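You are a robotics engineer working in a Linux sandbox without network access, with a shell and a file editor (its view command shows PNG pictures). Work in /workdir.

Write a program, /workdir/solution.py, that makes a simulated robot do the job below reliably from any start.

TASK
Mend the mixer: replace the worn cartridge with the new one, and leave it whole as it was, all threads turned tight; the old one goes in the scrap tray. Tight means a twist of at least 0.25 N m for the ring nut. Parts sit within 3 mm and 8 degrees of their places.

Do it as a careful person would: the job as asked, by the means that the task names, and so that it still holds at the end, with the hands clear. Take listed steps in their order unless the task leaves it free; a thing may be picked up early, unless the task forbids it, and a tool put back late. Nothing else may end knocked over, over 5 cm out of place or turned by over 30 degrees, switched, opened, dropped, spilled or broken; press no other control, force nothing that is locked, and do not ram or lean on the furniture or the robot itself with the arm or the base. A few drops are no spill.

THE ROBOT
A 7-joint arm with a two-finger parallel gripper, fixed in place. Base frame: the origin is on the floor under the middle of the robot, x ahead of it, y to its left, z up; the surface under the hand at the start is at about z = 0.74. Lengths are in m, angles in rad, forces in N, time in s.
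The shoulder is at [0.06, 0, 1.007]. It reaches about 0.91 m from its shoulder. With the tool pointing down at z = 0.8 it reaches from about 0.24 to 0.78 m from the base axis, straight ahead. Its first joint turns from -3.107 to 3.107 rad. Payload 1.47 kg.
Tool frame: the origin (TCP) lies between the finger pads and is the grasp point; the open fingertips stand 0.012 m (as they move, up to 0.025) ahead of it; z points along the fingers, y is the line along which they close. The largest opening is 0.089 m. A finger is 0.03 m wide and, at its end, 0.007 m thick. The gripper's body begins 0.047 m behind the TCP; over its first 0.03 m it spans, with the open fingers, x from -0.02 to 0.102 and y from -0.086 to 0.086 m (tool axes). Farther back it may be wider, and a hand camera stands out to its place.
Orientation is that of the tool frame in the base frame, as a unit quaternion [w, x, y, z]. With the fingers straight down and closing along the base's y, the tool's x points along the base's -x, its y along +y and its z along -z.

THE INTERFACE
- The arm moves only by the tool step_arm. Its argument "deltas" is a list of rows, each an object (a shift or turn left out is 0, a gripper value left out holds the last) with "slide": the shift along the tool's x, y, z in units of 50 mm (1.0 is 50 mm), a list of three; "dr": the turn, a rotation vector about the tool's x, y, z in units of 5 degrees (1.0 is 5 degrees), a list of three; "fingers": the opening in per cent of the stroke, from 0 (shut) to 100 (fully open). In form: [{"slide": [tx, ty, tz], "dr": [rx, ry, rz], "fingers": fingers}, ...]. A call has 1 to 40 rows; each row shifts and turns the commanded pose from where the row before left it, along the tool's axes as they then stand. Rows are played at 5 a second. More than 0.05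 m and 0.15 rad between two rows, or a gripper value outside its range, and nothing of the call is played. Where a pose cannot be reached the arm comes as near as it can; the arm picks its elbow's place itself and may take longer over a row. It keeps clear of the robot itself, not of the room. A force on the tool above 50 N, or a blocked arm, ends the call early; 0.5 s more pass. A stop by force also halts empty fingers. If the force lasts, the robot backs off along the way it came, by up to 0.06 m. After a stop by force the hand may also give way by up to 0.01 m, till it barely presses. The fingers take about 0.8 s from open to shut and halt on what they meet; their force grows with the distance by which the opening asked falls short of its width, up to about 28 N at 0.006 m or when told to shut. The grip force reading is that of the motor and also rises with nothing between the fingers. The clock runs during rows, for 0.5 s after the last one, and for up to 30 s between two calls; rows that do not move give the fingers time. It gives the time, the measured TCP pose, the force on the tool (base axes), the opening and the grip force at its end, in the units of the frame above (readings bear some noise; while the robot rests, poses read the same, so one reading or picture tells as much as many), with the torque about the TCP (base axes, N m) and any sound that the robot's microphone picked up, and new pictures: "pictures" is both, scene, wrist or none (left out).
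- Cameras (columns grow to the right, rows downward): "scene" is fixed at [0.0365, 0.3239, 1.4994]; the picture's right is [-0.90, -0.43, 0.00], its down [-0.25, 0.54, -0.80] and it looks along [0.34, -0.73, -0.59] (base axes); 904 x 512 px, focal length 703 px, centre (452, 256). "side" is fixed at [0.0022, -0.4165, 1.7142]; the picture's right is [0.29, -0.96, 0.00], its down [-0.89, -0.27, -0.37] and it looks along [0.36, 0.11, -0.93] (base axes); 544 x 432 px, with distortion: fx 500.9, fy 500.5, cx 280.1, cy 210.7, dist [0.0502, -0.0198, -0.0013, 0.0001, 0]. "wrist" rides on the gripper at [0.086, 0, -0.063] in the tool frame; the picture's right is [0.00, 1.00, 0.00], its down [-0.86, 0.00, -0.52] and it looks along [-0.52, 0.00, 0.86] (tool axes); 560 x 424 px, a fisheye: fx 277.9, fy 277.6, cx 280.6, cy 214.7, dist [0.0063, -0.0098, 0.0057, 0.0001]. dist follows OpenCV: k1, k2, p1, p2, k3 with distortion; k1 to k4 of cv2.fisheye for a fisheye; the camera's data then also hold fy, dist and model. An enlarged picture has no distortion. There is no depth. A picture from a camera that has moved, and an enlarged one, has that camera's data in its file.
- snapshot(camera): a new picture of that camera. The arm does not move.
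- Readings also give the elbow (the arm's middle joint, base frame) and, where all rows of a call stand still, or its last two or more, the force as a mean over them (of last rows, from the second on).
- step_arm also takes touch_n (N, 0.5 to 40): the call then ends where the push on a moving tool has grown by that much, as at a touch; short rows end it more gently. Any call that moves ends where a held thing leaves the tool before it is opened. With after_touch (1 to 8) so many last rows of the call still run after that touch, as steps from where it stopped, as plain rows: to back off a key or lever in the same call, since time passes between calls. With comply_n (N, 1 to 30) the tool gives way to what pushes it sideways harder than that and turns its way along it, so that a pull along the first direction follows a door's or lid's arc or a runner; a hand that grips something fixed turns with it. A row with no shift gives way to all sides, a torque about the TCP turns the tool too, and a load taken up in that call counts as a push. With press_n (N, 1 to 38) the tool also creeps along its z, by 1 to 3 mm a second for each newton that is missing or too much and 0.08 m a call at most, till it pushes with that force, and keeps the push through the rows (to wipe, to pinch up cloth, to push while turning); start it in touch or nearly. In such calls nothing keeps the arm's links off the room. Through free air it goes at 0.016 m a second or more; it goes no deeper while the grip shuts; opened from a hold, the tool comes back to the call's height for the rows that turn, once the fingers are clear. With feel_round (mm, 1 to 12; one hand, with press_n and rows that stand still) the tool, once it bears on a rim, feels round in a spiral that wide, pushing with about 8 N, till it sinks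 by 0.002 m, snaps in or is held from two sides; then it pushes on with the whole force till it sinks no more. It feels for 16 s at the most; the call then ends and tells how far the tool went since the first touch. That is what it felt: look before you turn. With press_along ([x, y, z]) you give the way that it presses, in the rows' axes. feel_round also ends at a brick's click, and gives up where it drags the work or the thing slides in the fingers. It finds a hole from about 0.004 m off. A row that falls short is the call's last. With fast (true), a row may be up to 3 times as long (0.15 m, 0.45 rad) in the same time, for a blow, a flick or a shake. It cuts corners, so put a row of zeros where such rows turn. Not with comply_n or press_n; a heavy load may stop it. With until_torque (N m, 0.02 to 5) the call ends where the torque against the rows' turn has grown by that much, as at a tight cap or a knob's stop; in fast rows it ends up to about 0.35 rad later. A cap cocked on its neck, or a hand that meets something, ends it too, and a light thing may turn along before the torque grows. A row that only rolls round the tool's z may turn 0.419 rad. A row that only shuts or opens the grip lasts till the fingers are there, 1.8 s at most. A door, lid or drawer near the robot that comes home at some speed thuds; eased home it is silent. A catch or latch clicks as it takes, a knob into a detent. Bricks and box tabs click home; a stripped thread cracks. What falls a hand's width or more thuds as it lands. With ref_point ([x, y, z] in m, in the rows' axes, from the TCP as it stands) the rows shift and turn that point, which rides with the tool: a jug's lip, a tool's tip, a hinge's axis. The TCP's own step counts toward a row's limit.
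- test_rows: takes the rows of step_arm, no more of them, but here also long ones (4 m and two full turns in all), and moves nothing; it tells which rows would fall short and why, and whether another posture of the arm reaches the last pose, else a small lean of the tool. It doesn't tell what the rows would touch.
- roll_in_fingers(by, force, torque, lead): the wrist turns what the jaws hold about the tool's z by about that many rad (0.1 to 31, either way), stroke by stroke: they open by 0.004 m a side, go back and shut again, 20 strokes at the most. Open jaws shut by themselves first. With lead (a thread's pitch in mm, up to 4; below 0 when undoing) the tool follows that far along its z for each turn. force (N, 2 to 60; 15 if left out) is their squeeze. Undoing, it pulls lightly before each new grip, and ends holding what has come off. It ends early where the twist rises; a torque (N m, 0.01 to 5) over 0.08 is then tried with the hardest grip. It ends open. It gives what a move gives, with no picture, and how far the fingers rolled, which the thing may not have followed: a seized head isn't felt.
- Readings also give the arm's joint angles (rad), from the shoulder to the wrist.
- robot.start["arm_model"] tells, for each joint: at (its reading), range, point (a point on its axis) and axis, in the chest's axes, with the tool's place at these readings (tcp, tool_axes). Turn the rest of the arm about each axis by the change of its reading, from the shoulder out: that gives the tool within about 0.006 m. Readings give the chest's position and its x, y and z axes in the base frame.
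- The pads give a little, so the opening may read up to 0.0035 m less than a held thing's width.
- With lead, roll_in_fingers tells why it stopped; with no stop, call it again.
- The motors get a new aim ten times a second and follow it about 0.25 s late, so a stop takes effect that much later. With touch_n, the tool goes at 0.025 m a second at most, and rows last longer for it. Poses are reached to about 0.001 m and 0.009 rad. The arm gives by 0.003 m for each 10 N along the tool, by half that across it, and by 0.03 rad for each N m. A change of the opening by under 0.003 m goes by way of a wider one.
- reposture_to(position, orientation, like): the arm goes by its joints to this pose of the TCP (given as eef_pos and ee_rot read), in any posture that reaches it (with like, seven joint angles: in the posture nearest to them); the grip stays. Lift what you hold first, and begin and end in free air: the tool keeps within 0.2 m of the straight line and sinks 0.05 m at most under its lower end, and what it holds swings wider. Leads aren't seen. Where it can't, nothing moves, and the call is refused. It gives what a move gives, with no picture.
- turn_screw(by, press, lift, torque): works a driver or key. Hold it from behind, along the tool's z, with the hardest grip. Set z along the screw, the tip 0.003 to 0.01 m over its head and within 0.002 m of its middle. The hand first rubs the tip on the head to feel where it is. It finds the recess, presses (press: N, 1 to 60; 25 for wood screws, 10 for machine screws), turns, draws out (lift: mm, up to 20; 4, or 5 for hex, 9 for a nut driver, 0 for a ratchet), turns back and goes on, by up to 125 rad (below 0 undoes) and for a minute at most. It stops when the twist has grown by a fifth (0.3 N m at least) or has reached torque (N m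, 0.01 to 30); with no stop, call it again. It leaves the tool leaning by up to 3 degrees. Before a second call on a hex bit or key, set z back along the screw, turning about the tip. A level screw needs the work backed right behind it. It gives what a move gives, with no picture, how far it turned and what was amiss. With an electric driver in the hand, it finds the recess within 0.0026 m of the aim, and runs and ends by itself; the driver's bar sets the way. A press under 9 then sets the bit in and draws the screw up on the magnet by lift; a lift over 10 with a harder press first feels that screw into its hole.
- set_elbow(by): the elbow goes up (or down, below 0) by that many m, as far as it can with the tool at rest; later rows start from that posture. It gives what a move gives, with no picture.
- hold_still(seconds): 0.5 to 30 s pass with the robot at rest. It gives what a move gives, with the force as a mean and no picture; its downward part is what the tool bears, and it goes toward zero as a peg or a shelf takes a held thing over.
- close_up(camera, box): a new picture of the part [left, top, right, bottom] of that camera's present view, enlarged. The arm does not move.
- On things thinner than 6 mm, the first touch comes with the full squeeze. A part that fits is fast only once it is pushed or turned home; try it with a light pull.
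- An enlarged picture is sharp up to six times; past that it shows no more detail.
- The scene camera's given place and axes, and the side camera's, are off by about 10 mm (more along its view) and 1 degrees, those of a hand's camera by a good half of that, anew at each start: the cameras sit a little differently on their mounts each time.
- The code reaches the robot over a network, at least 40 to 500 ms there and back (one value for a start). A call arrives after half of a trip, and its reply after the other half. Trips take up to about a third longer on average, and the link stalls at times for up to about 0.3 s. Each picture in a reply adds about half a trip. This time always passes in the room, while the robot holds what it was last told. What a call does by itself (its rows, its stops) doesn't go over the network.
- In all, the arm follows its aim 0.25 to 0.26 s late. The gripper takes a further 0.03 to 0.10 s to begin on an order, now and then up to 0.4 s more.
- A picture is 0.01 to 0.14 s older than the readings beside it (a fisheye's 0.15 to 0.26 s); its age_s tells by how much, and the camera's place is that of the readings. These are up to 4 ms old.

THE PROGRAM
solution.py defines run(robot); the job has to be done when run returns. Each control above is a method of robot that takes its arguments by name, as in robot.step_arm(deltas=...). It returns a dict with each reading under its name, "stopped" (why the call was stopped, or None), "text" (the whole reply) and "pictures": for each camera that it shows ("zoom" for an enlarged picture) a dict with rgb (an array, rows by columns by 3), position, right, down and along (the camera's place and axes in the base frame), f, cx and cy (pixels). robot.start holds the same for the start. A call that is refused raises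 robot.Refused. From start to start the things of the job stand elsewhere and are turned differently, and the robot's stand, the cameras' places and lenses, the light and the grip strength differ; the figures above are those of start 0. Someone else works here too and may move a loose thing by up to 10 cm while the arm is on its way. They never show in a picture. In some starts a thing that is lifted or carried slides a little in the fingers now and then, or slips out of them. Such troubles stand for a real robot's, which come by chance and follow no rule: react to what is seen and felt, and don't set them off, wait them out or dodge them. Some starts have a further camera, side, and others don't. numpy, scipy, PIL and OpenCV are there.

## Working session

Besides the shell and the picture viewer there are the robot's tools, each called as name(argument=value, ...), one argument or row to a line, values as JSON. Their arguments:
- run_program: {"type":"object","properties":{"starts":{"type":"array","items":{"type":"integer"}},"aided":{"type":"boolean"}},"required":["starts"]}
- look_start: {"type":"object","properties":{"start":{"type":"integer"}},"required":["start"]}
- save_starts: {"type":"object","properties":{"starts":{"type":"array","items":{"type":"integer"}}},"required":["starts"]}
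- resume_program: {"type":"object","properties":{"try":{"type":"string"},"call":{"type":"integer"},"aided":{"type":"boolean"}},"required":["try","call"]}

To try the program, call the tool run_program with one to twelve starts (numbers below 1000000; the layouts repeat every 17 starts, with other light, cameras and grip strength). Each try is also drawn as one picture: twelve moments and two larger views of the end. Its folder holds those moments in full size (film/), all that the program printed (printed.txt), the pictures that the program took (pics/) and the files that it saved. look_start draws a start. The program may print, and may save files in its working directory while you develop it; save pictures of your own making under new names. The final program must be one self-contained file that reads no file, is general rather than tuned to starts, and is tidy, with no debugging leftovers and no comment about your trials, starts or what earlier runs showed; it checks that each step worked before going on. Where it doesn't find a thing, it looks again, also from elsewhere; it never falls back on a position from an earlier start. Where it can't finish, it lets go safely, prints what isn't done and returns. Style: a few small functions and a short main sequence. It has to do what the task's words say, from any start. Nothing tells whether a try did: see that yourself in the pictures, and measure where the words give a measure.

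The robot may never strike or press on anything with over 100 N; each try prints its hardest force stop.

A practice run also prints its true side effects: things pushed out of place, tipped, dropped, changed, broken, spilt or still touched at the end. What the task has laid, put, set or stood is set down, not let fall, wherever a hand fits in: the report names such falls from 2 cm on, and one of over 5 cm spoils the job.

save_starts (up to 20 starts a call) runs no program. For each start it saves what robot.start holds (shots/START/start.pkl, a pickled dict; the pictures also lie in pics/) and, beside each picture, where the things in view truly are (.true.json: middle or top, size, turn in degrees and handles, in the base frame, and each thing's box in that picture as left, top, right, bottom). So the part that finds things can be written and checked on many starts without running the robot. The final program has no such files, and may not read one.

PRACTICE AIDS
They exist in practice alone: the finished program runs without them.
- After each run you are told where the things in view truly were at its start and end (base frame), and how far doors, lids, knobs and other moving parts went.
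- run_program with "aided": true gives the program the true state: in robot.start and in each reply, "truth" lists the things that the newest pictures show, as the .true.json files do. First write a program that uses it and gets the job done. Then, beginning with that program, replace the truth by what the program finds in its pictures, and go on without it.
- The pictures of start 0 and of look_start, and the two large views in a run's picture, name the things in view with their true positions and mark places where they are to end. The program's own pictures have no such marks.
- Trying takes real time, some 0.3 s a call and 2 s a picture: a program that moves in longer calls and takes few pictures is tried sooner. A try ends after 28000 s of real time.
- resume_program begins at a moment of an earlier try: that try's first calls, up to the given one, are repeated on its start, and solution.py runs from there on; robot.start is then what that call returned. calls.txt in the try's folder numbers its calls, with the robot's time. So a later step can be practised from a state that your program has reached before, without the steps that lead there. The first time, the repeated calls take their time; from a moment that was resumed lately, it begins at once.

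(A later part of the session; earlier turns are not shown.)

run_program(
  starts=[1035,1036,1037,1038,1039,1040,1041,1042,1043,1044],
)

```text
start 1035: the program ran to its end; ended at 857 s after 425 calls; force stops 0; side effects: none; picture: runs/078_start1035/film.png
truly, at the start (base frame, m): new cartridge middle [0.532, 0.41, 0.777], turned 115.0 degrees; dome cover middle [0.365, 0.485, 0.843], turned 0.0 degrees; mixer handle middle [0.401, 0.485, 0.878], turned 0.0 degrees; scrap top [0.326, 0.332, 0.744], turned 139.0 degrees
truly, at the end (base frame, m): new cartridge middle [0.365, 0.485, 0.84], turned 179.0 degrees; dome cover middle [0.365, 0.485, 0.843], turned -134.0 degrees; mixer handle middle [0.401, 0.485, 0.878], turned 1.0 degrees; worn cartridge middle [0.327, 0.333, 0.781], turned 68.0 degrees; scrap top [0.326, 0.332, 0.744], turned 139.0 degrees; tap leaflet middle [0.373, 0.698, 0.873], turned 2.0 degrees; scrap tray middle [0.326, 0.332, 0.754], turned 139.0 degrees; carrier handle middle [0.127, 0.315, 0.828], turned 0.0 degrees; yellow hood middle [0.105, 0.485, 0.763], turned 0.0 degrees; pink hood middle [0.105, 0.405, 0.763], turned 0.0 degrees; green hood middle [0.105, 0.57, 0.763], turned 0.0 degrees; vent insert middle [0.057, 0.315, 0.749], turned 0.0 degrees
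The mixer is mended.

start 1036: the program ran to its end; ended at 753 s after 411 calls; force stops 0; side effects: none; picture: runs/078_start1036/film.png
truly, at the start (base frame, m): new cartridge middle [0.32, -0.602, 0.777], turned -159.0 degrees; dome cover middle [0.435, -0.465, 0.843], turned -90.0 degrees; mixer handle middle [0.435, -0.501, 0.878], turned -90.0 degrees; scrap top [0.287, -0.435, 0.744], turned 58.0 degrees; carrier handle middle [0.265, -0.227, 0.828], turned -90.0 degrees; pink hood middle [0.355, -0.205, 0.763], turned -90.0 degrees; scrap tray middle [0.287, -0.435, 0.754], turned 58.0 degrees; yellow hood middle [0.435, -0.205, 0.763], turned -90.0 degrees; vent insert middle [0.265, -0.157, 0.749], turned -90.0 degrees
truly, at the end (base frame, m): new cartridge middle [0.435, -0.465, 0.84], turned 89.0 degrees; dome cover middle [0.435, -0.465, 0.843], turned -84.0 degrees; mixer handle middle [0.435, -0.501, 0.878], turned -90.0 degrees; worn cartridge middle [0.282, -0.436, 0.781], turned -66.0 degrees; scrap top [0.287, -0.435, 0.744], turned 58.0 degrees; scrap tray middle [0.287, -0.435, 0.754], turned 58.0 degrees; tap leaflet middle [0.713, -0.464, 0.873], turned -100.0 degrees; carrier handle middle [0.265, -0.227, 0.828], turned -90.0 degrees; yellow hood middle [0.435, -0.205, 0.763], turned -90.0 degrees; pink hood middle [0.355, -0.205, 0.763], turned -90.0 degrees; green hood middle [0.52, -0.205, 0.763], turned -90.0 degrees; vent insert middle [0.265, -0.157, 0.749], turned -90.0 degrees
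The mixer is mended.

start 1037: the program ran to its end; ended at 735 s after 431 calls; force stops 0; side effects: none; picture: runs/078_start1037/film.png
truly, at the start (base frame, m): new cartridge middle [0.248, -0.276, 0.777], turned 17.0 degrees; dome cover middle [0.435, -0.265, 0.843], turned -90.0 degrees; mixer handle middle [0.435, -0.301, 0.878], turned -90.0 degrees; scrap top [0.407, -0.417, 0.744], turned 114.0 degrees; scrap tray middle [0.407, -0.417, 0.754], turned 114.0 degrees; tap leaflet middle [0.643, -0.272, 0.873], turned -88.0 degrees; carrier handle middle [0.265, -0.027, 0.828], turned -90.0 degrees
truly, at the end (base frame, m): new cartridge middle [0.435, -0.265, 0.84], turned -90.0 degrees; dome cover middle [0.435, -0.265, 0.843], turned -90.0 degrees; mixer handle middle [0.435, -0.301, 0.878], turned -90.0 degrees; worn cartridge middle [0.398, -0.42, 0.781], turned 23.0 degrees; scrap top [0.407, -0.417, 0.744], turned 114.0 degrees; tap leaflet middle [0.643, -0.272, 0.873], turned -88.0 degrees; scrap tray middle [0.407, -0.417, 0.754], turned 114.0 degrees; carrier handle middle [0.265, -0.027, 0.828], turned -90.0 degrees; yellow hood middle [0.435, -0.005, 0.763], turned -90.0 degrees; pink hood middle [0.355, -0.005, 0.763], turned -90.0 degrees; green hood middle [0.52, -0.005, 0.763], turned -90.0 degrees; vent insert middle [0.265, 0.043, 0.749], turned -90.0 degrees
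The mixer is mended.

start 1038: the program ran to its end; ended at 763 s after 425 calls; force stops 0; side effects: none; picture: runs/078_start1038/film.png
truly, at the start (base frame, m): new cartridge middle [0.659, 0.331, 0.777], turned 148.0 degrees; dome cover middle [0.465, 0.485, 0.843], turned 0.0 degrees; mixer handle middle [0.501, 0.485, 0.878], turned 0.0 degrees; scrap top [0.517, 0.345, 0.744], turned -92.0 degrees
truly, at the end (base frame, m): new cartridge middle [0.465, 0.485, 0.84], turned -180.0 degrees; dome cover middle [0.465, 0.485, 0.843], turned 0.0 degrees; mixer handle middle [0.501, 0.485, 0.878], turned 0.0 degrees; worn cartridge middle [0.518, 0.345, 0.781], turned 45.0 degrees; scrap top [0.517, 0.345, 0.744], turned -92.0 degrees; scrap tray middle [0.517, 0.345, 0.754], turned -92.0 degrees; tap leaflet middle [0.476, 0.745, 0.873], turned 5.0 degrees; carrier handle middle [0.227, 0.315, 0.828], turned 0.0 degrees; yellow hood middle [0.205, 0.485, 0.763], turned 0.0 degrees; pink hood middle [0.205, 0.405, 0.763], turned 0.0 degrees; green hood middle [0.205, 0.57, 0.763], turned 0.0 degrees; vent insert middle [0.157, 0.315, 0.749], turned 0.0 degrees
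The mixer is mended.

start 1039: the program ran to its end; ended at 1200 s after 636 calls; force stops 0; side effects: none; picture: runs/078_start1039/film.png
truly, at the start (base frame, m): new cartridge middle [0.302, -0.25, 0.777], turned 65.0 degrees; dome cover middle [0.435, -0.265, 0.843], turned -90.0 degrees; mixer handle middle [0.435, -0.301, 0.878], turned -90.0 degrees; scrap top [0.323, -0.363, 0.744], turned 12.0 degrees; scrap tray middle [0.323, -0.363, 0.754], turned 12.0 degrees; carrier handle middle [0.265, -0.027, 0.828], turned -90.0 degrees
truly, at the end (base frame, m): new cartridge middle [0.435, -0.265, 0.84], turned -90.0 degrees; dome cover middle [0.435, -0.265, 0.843], turned -90.0 degrees; mixer handle middle [0.435, -0.301, 0.878], turned -90.0 degrees; worn cartridge middle [0.325, -0.363, 0.781], turned -45.0 degrees; scrap top [0.323, -0.363, 0.744], turned 12.0 degrees; scrap tray middle [0.323, -0.363, 0.754], turned 12.0 degrees; tap leaflet middle [0.697, -0.307, 0.873], turned -90.0 degrees; carrier handle middle [0.265, -0.027, 0.828], turned -90.0 degrees; yellow hood middle [0.435, -0.005, 0.763], turned -90.0 degrees; pink hood middle [0.355, -0.005, 0.763], turned -90.0 degrees; green hood middle [0.52, -0.005, 0.763], turned -90.0 degrees; vent insert middle [0.265, 0.043, 0.749], turned -90.0 degrees
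Setback: the ring nut slipped out of the fingers
Setback: the toppled ring nut slipped out of the fingers
The mixer is mended.

start 1040: the program ran to its end; ended at 762 s after 429 calls; force stops 0; side effects: none; picture: runs/078_start1040/film.png
truly, at the start (base frame, m): new cartridge middle [0.554, 0.483, 0.777], turned 91.0 degrees; dome cover middle [0.365, 0.585, 0.843], turned 0.0 degrees; mixer handle middle [0.401, 0.585, 0.878], turned 0.0 degrees; scrap top [0.36, 0.434, 0.744], turned -20.0 degrees; carrier handle middle [0.127, 0.415, 0.828], turned 0.0 degrees; vent insert middle [-0.009, 0.415, 0.749], turned 0.0 degrees; vent insert middle [0.057, 0.415, 0.749], turned 0.0 degrees; vent insert middle [-0.075, 0.415, 0.749], turned 0.0 degrees; pink hood middle [0.105, 0.505, 0.763], turned 0.0 degrees; green collar middle [-0.01, 0.51, 0.749], turned 0.0 degrees; pink collar middle [-0.095, 0.51, 0.749], turned 0.0 degrees; bottle teat middle [-0.164, 0.415, 0.758], turned 0.0 degrees; yellow hood middle [0.105, 0.585, 0.763], turned 0.0 degrees
truly, at the end (base frame, m): new cartridge middle [0.366, 0.585, 0.84], turned -179.0 degrees; dome cover middle [0.365, 0.585, 0.843], turned 1.0 degrees; mixer handle middle [0.401, 0.584, 0.878], turned -1.0 degrees; worn cartridge middle [0.358, 0.436, 0.781], turned 22.0 degrees; scrap top [0.36, 0.434, 0.744], turned -20.0 degrees; scrap tray middle [0.36, 0.434, 0.754], turned -20.0 degrees; tap leaflet middle [0.385, 0.859, 0.873], turned 1.0 degrees; carrier handle middle [0.127, 0.415, 0.828], turned 0.0 degrees; yellow hood middle [0.105, 0.585, 0.763], turned 0.0 degrees; pink hood middle [0.105, 0.505, 0.763], turned 0.0 degrees; green hood middle [0.105, 0.67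, 0.763], turned 0.0 degrees; vent insert middle [0.057, 0.415, 0.749], turned 0.0 degrees
The mixer is mended.

start 1041: the program ran to its end; ended at 759 s after 435 calls; force stops 0; side effects: none; picture: runs/078_start1041/film.png
truly, at the start (base frame, m): new cartridge middle [0.241, 0.375, 0.777], turned -15.0 degrees; dome cover middle [0.365, 0.485, 0.843], turned 0.0 degrees; mixer handle middle [0.401, 0.485, 0.878], turned 0.0 degrees; scrap top [0.554, 0.442, 0.744], turned -178.0 degrees; carrier handle middle [0.127, 0.315, 0.828], turned 0.0 degrees; green collar middle [-0.01, 0.41, 0.749], turned 0.0 degrees; pink hood middle [0.105, 0.405, 0.763], turned 0.0 degrees; yellow hood middle [0.105, 0.485, 0.763], turned 0.0 degrees; pink collar middle [-0.095, 0.41, 0.749], turned 0.0 degrees; vent insert middle [-0.009, 0.315, 0.749], turned 0.0 degrees; vent insert middle [0.057, 0.315, 0.749], turned 0.0 degrees; vent insert middle [-0.075, 0.315, 0.749], turned 0.0 degrees; green hood middle [0.105, 0.57, 0.763], turned 0.0 degrees; bottle carrier middle [-0.095, 0.533, 0.753], turned 0.0 degrees; yellow collar middle [-0.18, 0.41, 0.749], turned 0.0 degrees; bottle teat middle [-0.164, 0.315, 0.758], turned 0.0 degrees
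truly, at the end (base frame, m): new cartridge middle [0.365, 0.485, 0.84], turned 0.0 degrees; dome cover middle [0.365, 0.485, 0.843], turned -2.0 degrees; mixer handle middle [0.401, 0.485, 0.878], turned 0.0 degrees; worn cartridge middle [0.56, 0.446, 0.781], turned 90.0 degrees; scrap top [0.554, 0.442, 0.744], turned -178.0 degrees; tap leaflet middle [0.376, 0.714, 0.873], turned -5.0 degrees; scrap tray middle [0.554, 0.442, 0.754], turned -178.0 degrees; carrier handle middle [0.127, 0.315, 0.828], turned 0.0 degrees; yellow hood middle [0.105, 0.485, 0.763], turned 0.0 degrees; pink hood middle [0.105, 0.405, 0.763], turned 0.0 degrees; green hood middle [0.105, 0.57, 0.763], turned 0.0 degrees; vent insert middle [0.057, 0.315, 0.749], turned 0.0 degrees
The mixer is mended.

start 1042: the program ran to its end; ended at 740 s after 447 calls; force stops 0; side effects: none; picture: runs/078_start1042/film.png
truly, at the start (base frame, m): new cartridge middle [0.424, 0.354, 0.777], turned 7.0 degrees; dome cover middle [0.315, 0.535, 0.843], turned 0.0 degrees; mixer handle middle [0.351, 0.535, 0.878], turned 0.0 degrees; scrap top [0.443, 0.515, 0.744], turned 69.0 degrees; carrier handle middle [0.077, 0.365, 0.828], turned 0.0 degrees
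truly, at the end (base frame, m): new cartridge middle [0.315, 0.535, 0.84], turned 0.0 degrees; dome cover middle [0.315, 0.535, 0.843], turned 1.0 degrees; mixer handle middle [0.351, 0.535, 0.878], turned 0.0 degrees; worn cartridge middle [0.46, 0.496, 0.781], turned -69.0 degrees; scrap top [0.443, 0.515, 0.744], turned 69.0 degrees; tap leaflet middle [0.313, 0.76, 0.873], turned -6.0 degrees; scrap tray middle [0.443, 0.515, 0.754], turned 69.0 degrees; carrier handle middle [0.077, 0.365, 0.828], turned 0.0 degrees; yellow hood middle [0.055, 0.535, 0.763], turned 0.0 degrees; pink hood middle [0.055, 0.455, 0.763], turned 0.0 degrees; green hood middle [0.055, 0.62, 0.763], turned 0.0 degrees; vent insert middle [0.007, 0.365, 0.749], turned 0.0 degrees
The mixer is mended.

start 1043: the program ran to its end; ended at 775 s after 415 calls; force stops 0; side effects: none; picture: runs/078_start1043/film.png
truly, at the start (base frame, m): new cartridge middle [0.26, -0.354, 0.777], turned 38.0 degrees; dome cover middle [0.435, -0.415, 0.843], turned -90.0 degrees; mixer handle middle [0.435, -0.451, 0.878], turned -90.0 degrees; scrap top [0.315, -0.572, 0.744], turned -20.0 degrees; carrier handle middle [0.265, -0.177, 0.828], turned -90.0 degrees; yellow hood middle [0.435, -0.155, 0.763], turned -90.0 degrees; green hood middle [0.52, -0.155, 0.763], turned -90.0 degrees; pink hood middle [0.355, -0.155, 0.763], turned -90.0 degrees; green collar middle [0.36, -0.04, 0.749], turned -90.0 degrees; bottle carrier middle [0.482, 0.045, 0.753], turned -90.0 degrees; vent insert middle [0.265, -0.107, 0.749], turned -90.0 degrees; pink collar middle [0.36, 0.045, 0.749], turned -90.0 degrees; vent insert middle [0.265, -0.041, 0.749], turned -90.0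 degrees
truly, at the end (base frame, m): new cartridge middle [0.435, -0.415, 0.84], turned -90.0 degrees; dome cover middle [0.435, -0.415, 0.843], turned 113.0 degrees; mixer handle middle [0.435, -0.451, 0.878], turned -90.0 degrees; worn cartridge middle [0.316, -0.572, 0.781], turned -89.0 degrees; scrap top [0.315, -0.572, 0.744], turned -20.0 degrees; tap leaflet middle [0.641, -0.432, 0.873], turned -105.0 degrees; scrap tray middle [0.315, -0.572, 0.754], turned -20.0 degrees; carrier handle middle [0.265, -0.177, 0.828], turned -90.0 degrees; yellow hood middle [0.435, -0.155, 0.763], turned -90.0 degrees; pink hood middle [0.355, -0.155, 0.763], turned -90.0 degrees; green hood middle [0.52, -0.155, 0.763], turned -90.0 degrees; vent insert middle [0.265, -0.107, 0.749], turned -90.0 degrees
The mixer is mended.

start 1044: the program ran to its end; ended at 756 s after 426 calls; force stops 0; side effects: none; picture: runs/078_start1044/film.png
truly, at the start (base frame, m): new cartridge middle [0.3, -0.529, 0.777], turned -108.0 degrees; dome cover middle [0.435, -0.365, 0.843], turned -90.0 degrees; mixer handle middle [0.435, -0.401, 0.878], turned -90.0 degrees; scrap top [0.476, -0.497, 0.744], turned -154.0 degrees; carrier handle middle [0.265, -0.127, 0.828], turned -90.0 degrees; pink hood middle [0.355, -0.105, 0.763], turned -90.0 degrees; yellow hood middle [0.435, -0.105, 0.763], turned -90.0 degrees; green collar middle [0.36, 0.01, 0.749], turned -90.0 degrees; green hood middle [0.52, -0.105, 0.763], turned -90.0 degrees; vent insert middle [0.265, -0.057, 0.749], turned -90.0 degrees; vent insert middle [0.265, 0.009, 0.749], turned -90.0 degrees; pink collar middle [0.36, 0.095, 0.749], turned -90.0 degrees; vent insert middle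 [0.265, 0.075, 0.749], turned -90.0 degrees; bottle carrier middle [0.482, 0.095, 0.753], turned -90.0 degrees; yellow collar middle [0.36, 0.18, 0.749], turned -90.0 degrees; bottle teat middle [0.265, 0.164, 0.758], turned -90.0 degrees
truly, at the end (base frame, m): new cartridge middle [0.435, -0.365, 0.84], turned 90.0 degrees; dome cover middle [0.435, -0.365, 0.843], turned -90.0 degrees; mixer handle middle [0.435, -0.401, 0.878], turned -90.0 degrees; worn cartridge middle [0.49, -0.502, 0.781], turned -1.0 degrees; scrap top [0.476, -0.497, 0.744], turned -154.0 degrees; scrap tray middle [0.476, -0.497, 0.754], turned -154.0 degrees; tap leaflet middle [0.689, -0.37, 0.873], turned -95.0 degrees; carrier handle middle [0.265, -0.127, 0.828], turned -90.0 degrees; yellow hood middle [0.435, -0.105, 0.763], turned -90.0 degrees; pink hood middle [0.355, -0.105, 0.763], turned -90.0 degrees; green hood middle [0.52, -0.105, 0.763], turned -90.0 degrees; vent insert middle [0.265, -0.057, 0.749], turned -90.0 degrees
The mixer is mended.
```

```bash
cd /workdir && cmp solution.py runs/078_start1039/solution.py && cmp solution.py clean.py && echo same; grep -n "print(\|truth\|open(\|pickle" solution.py; grep -n "#" solution.py | grep -i "start\|trial\|run \|test"
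```

```text
same
464:def footprint(place, yaw, radius, length, top):
516:                                    footprint(mixer, yaw, 0.028, 0, WORN.top),
517:                                    footprint(mixer, yaw, 0.013, 0.1, 0.1)])
531:        return {other: footprint(found.place, found.yaw, other.radius, other.lever, other.height)
1102:                print("Setback:", setback)
1127:            print("Setback:", setback)
1130:        print("Not done: the mixer could not be measured, so nothing was touched.")
1143:            print("The handle does not hold, so the cartridge is centred anew.")
1147:    print("Not done: " + "; ".join(undone) if undone else "The mixer is mended.")
259:        self.snapped = False  # whether the latest snap or pop heard was a snap
```

View /workdir/runs/078_start1039/film.png

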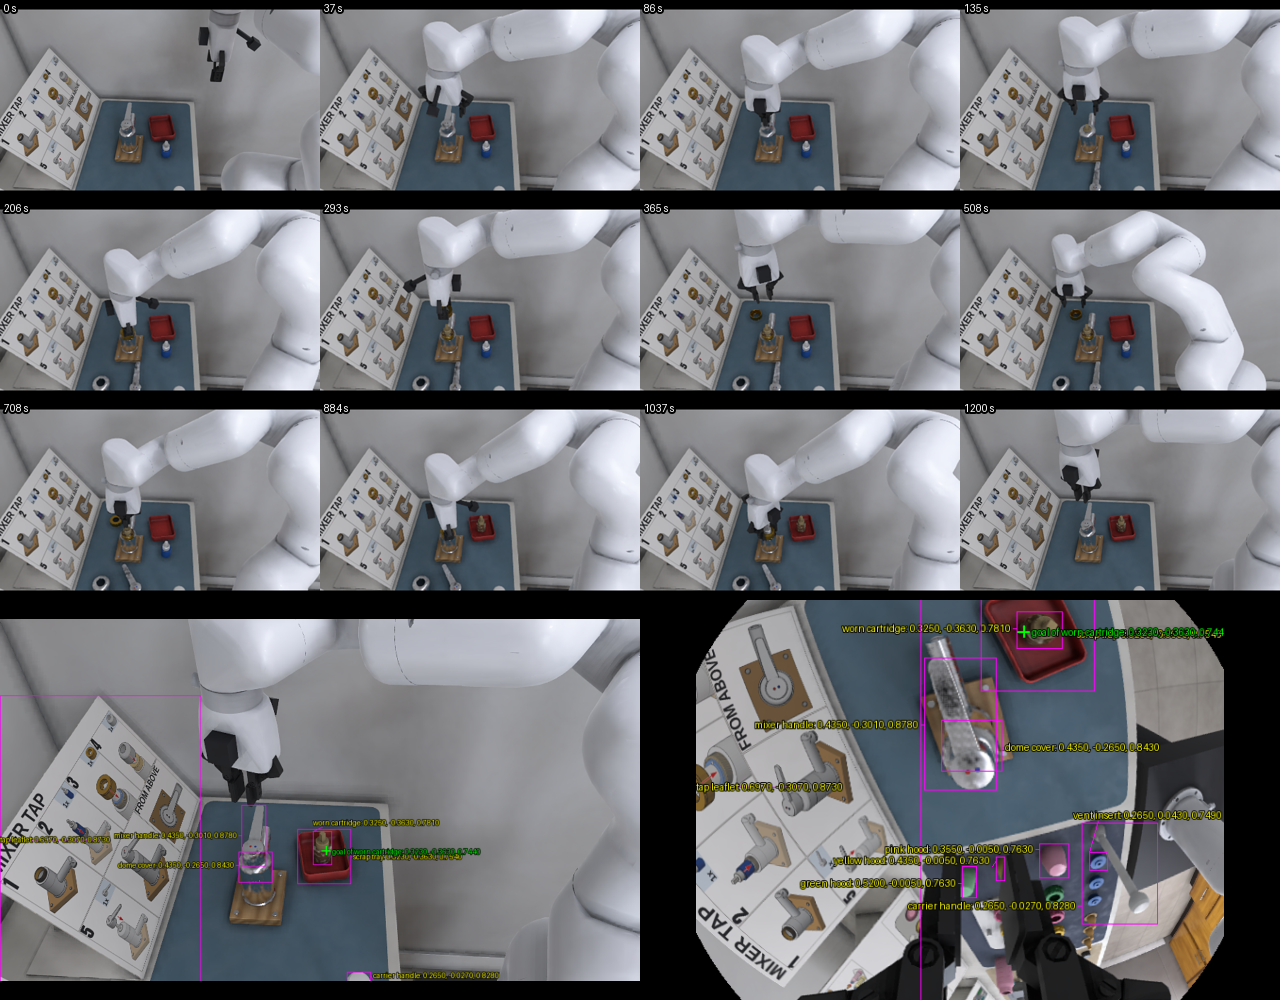

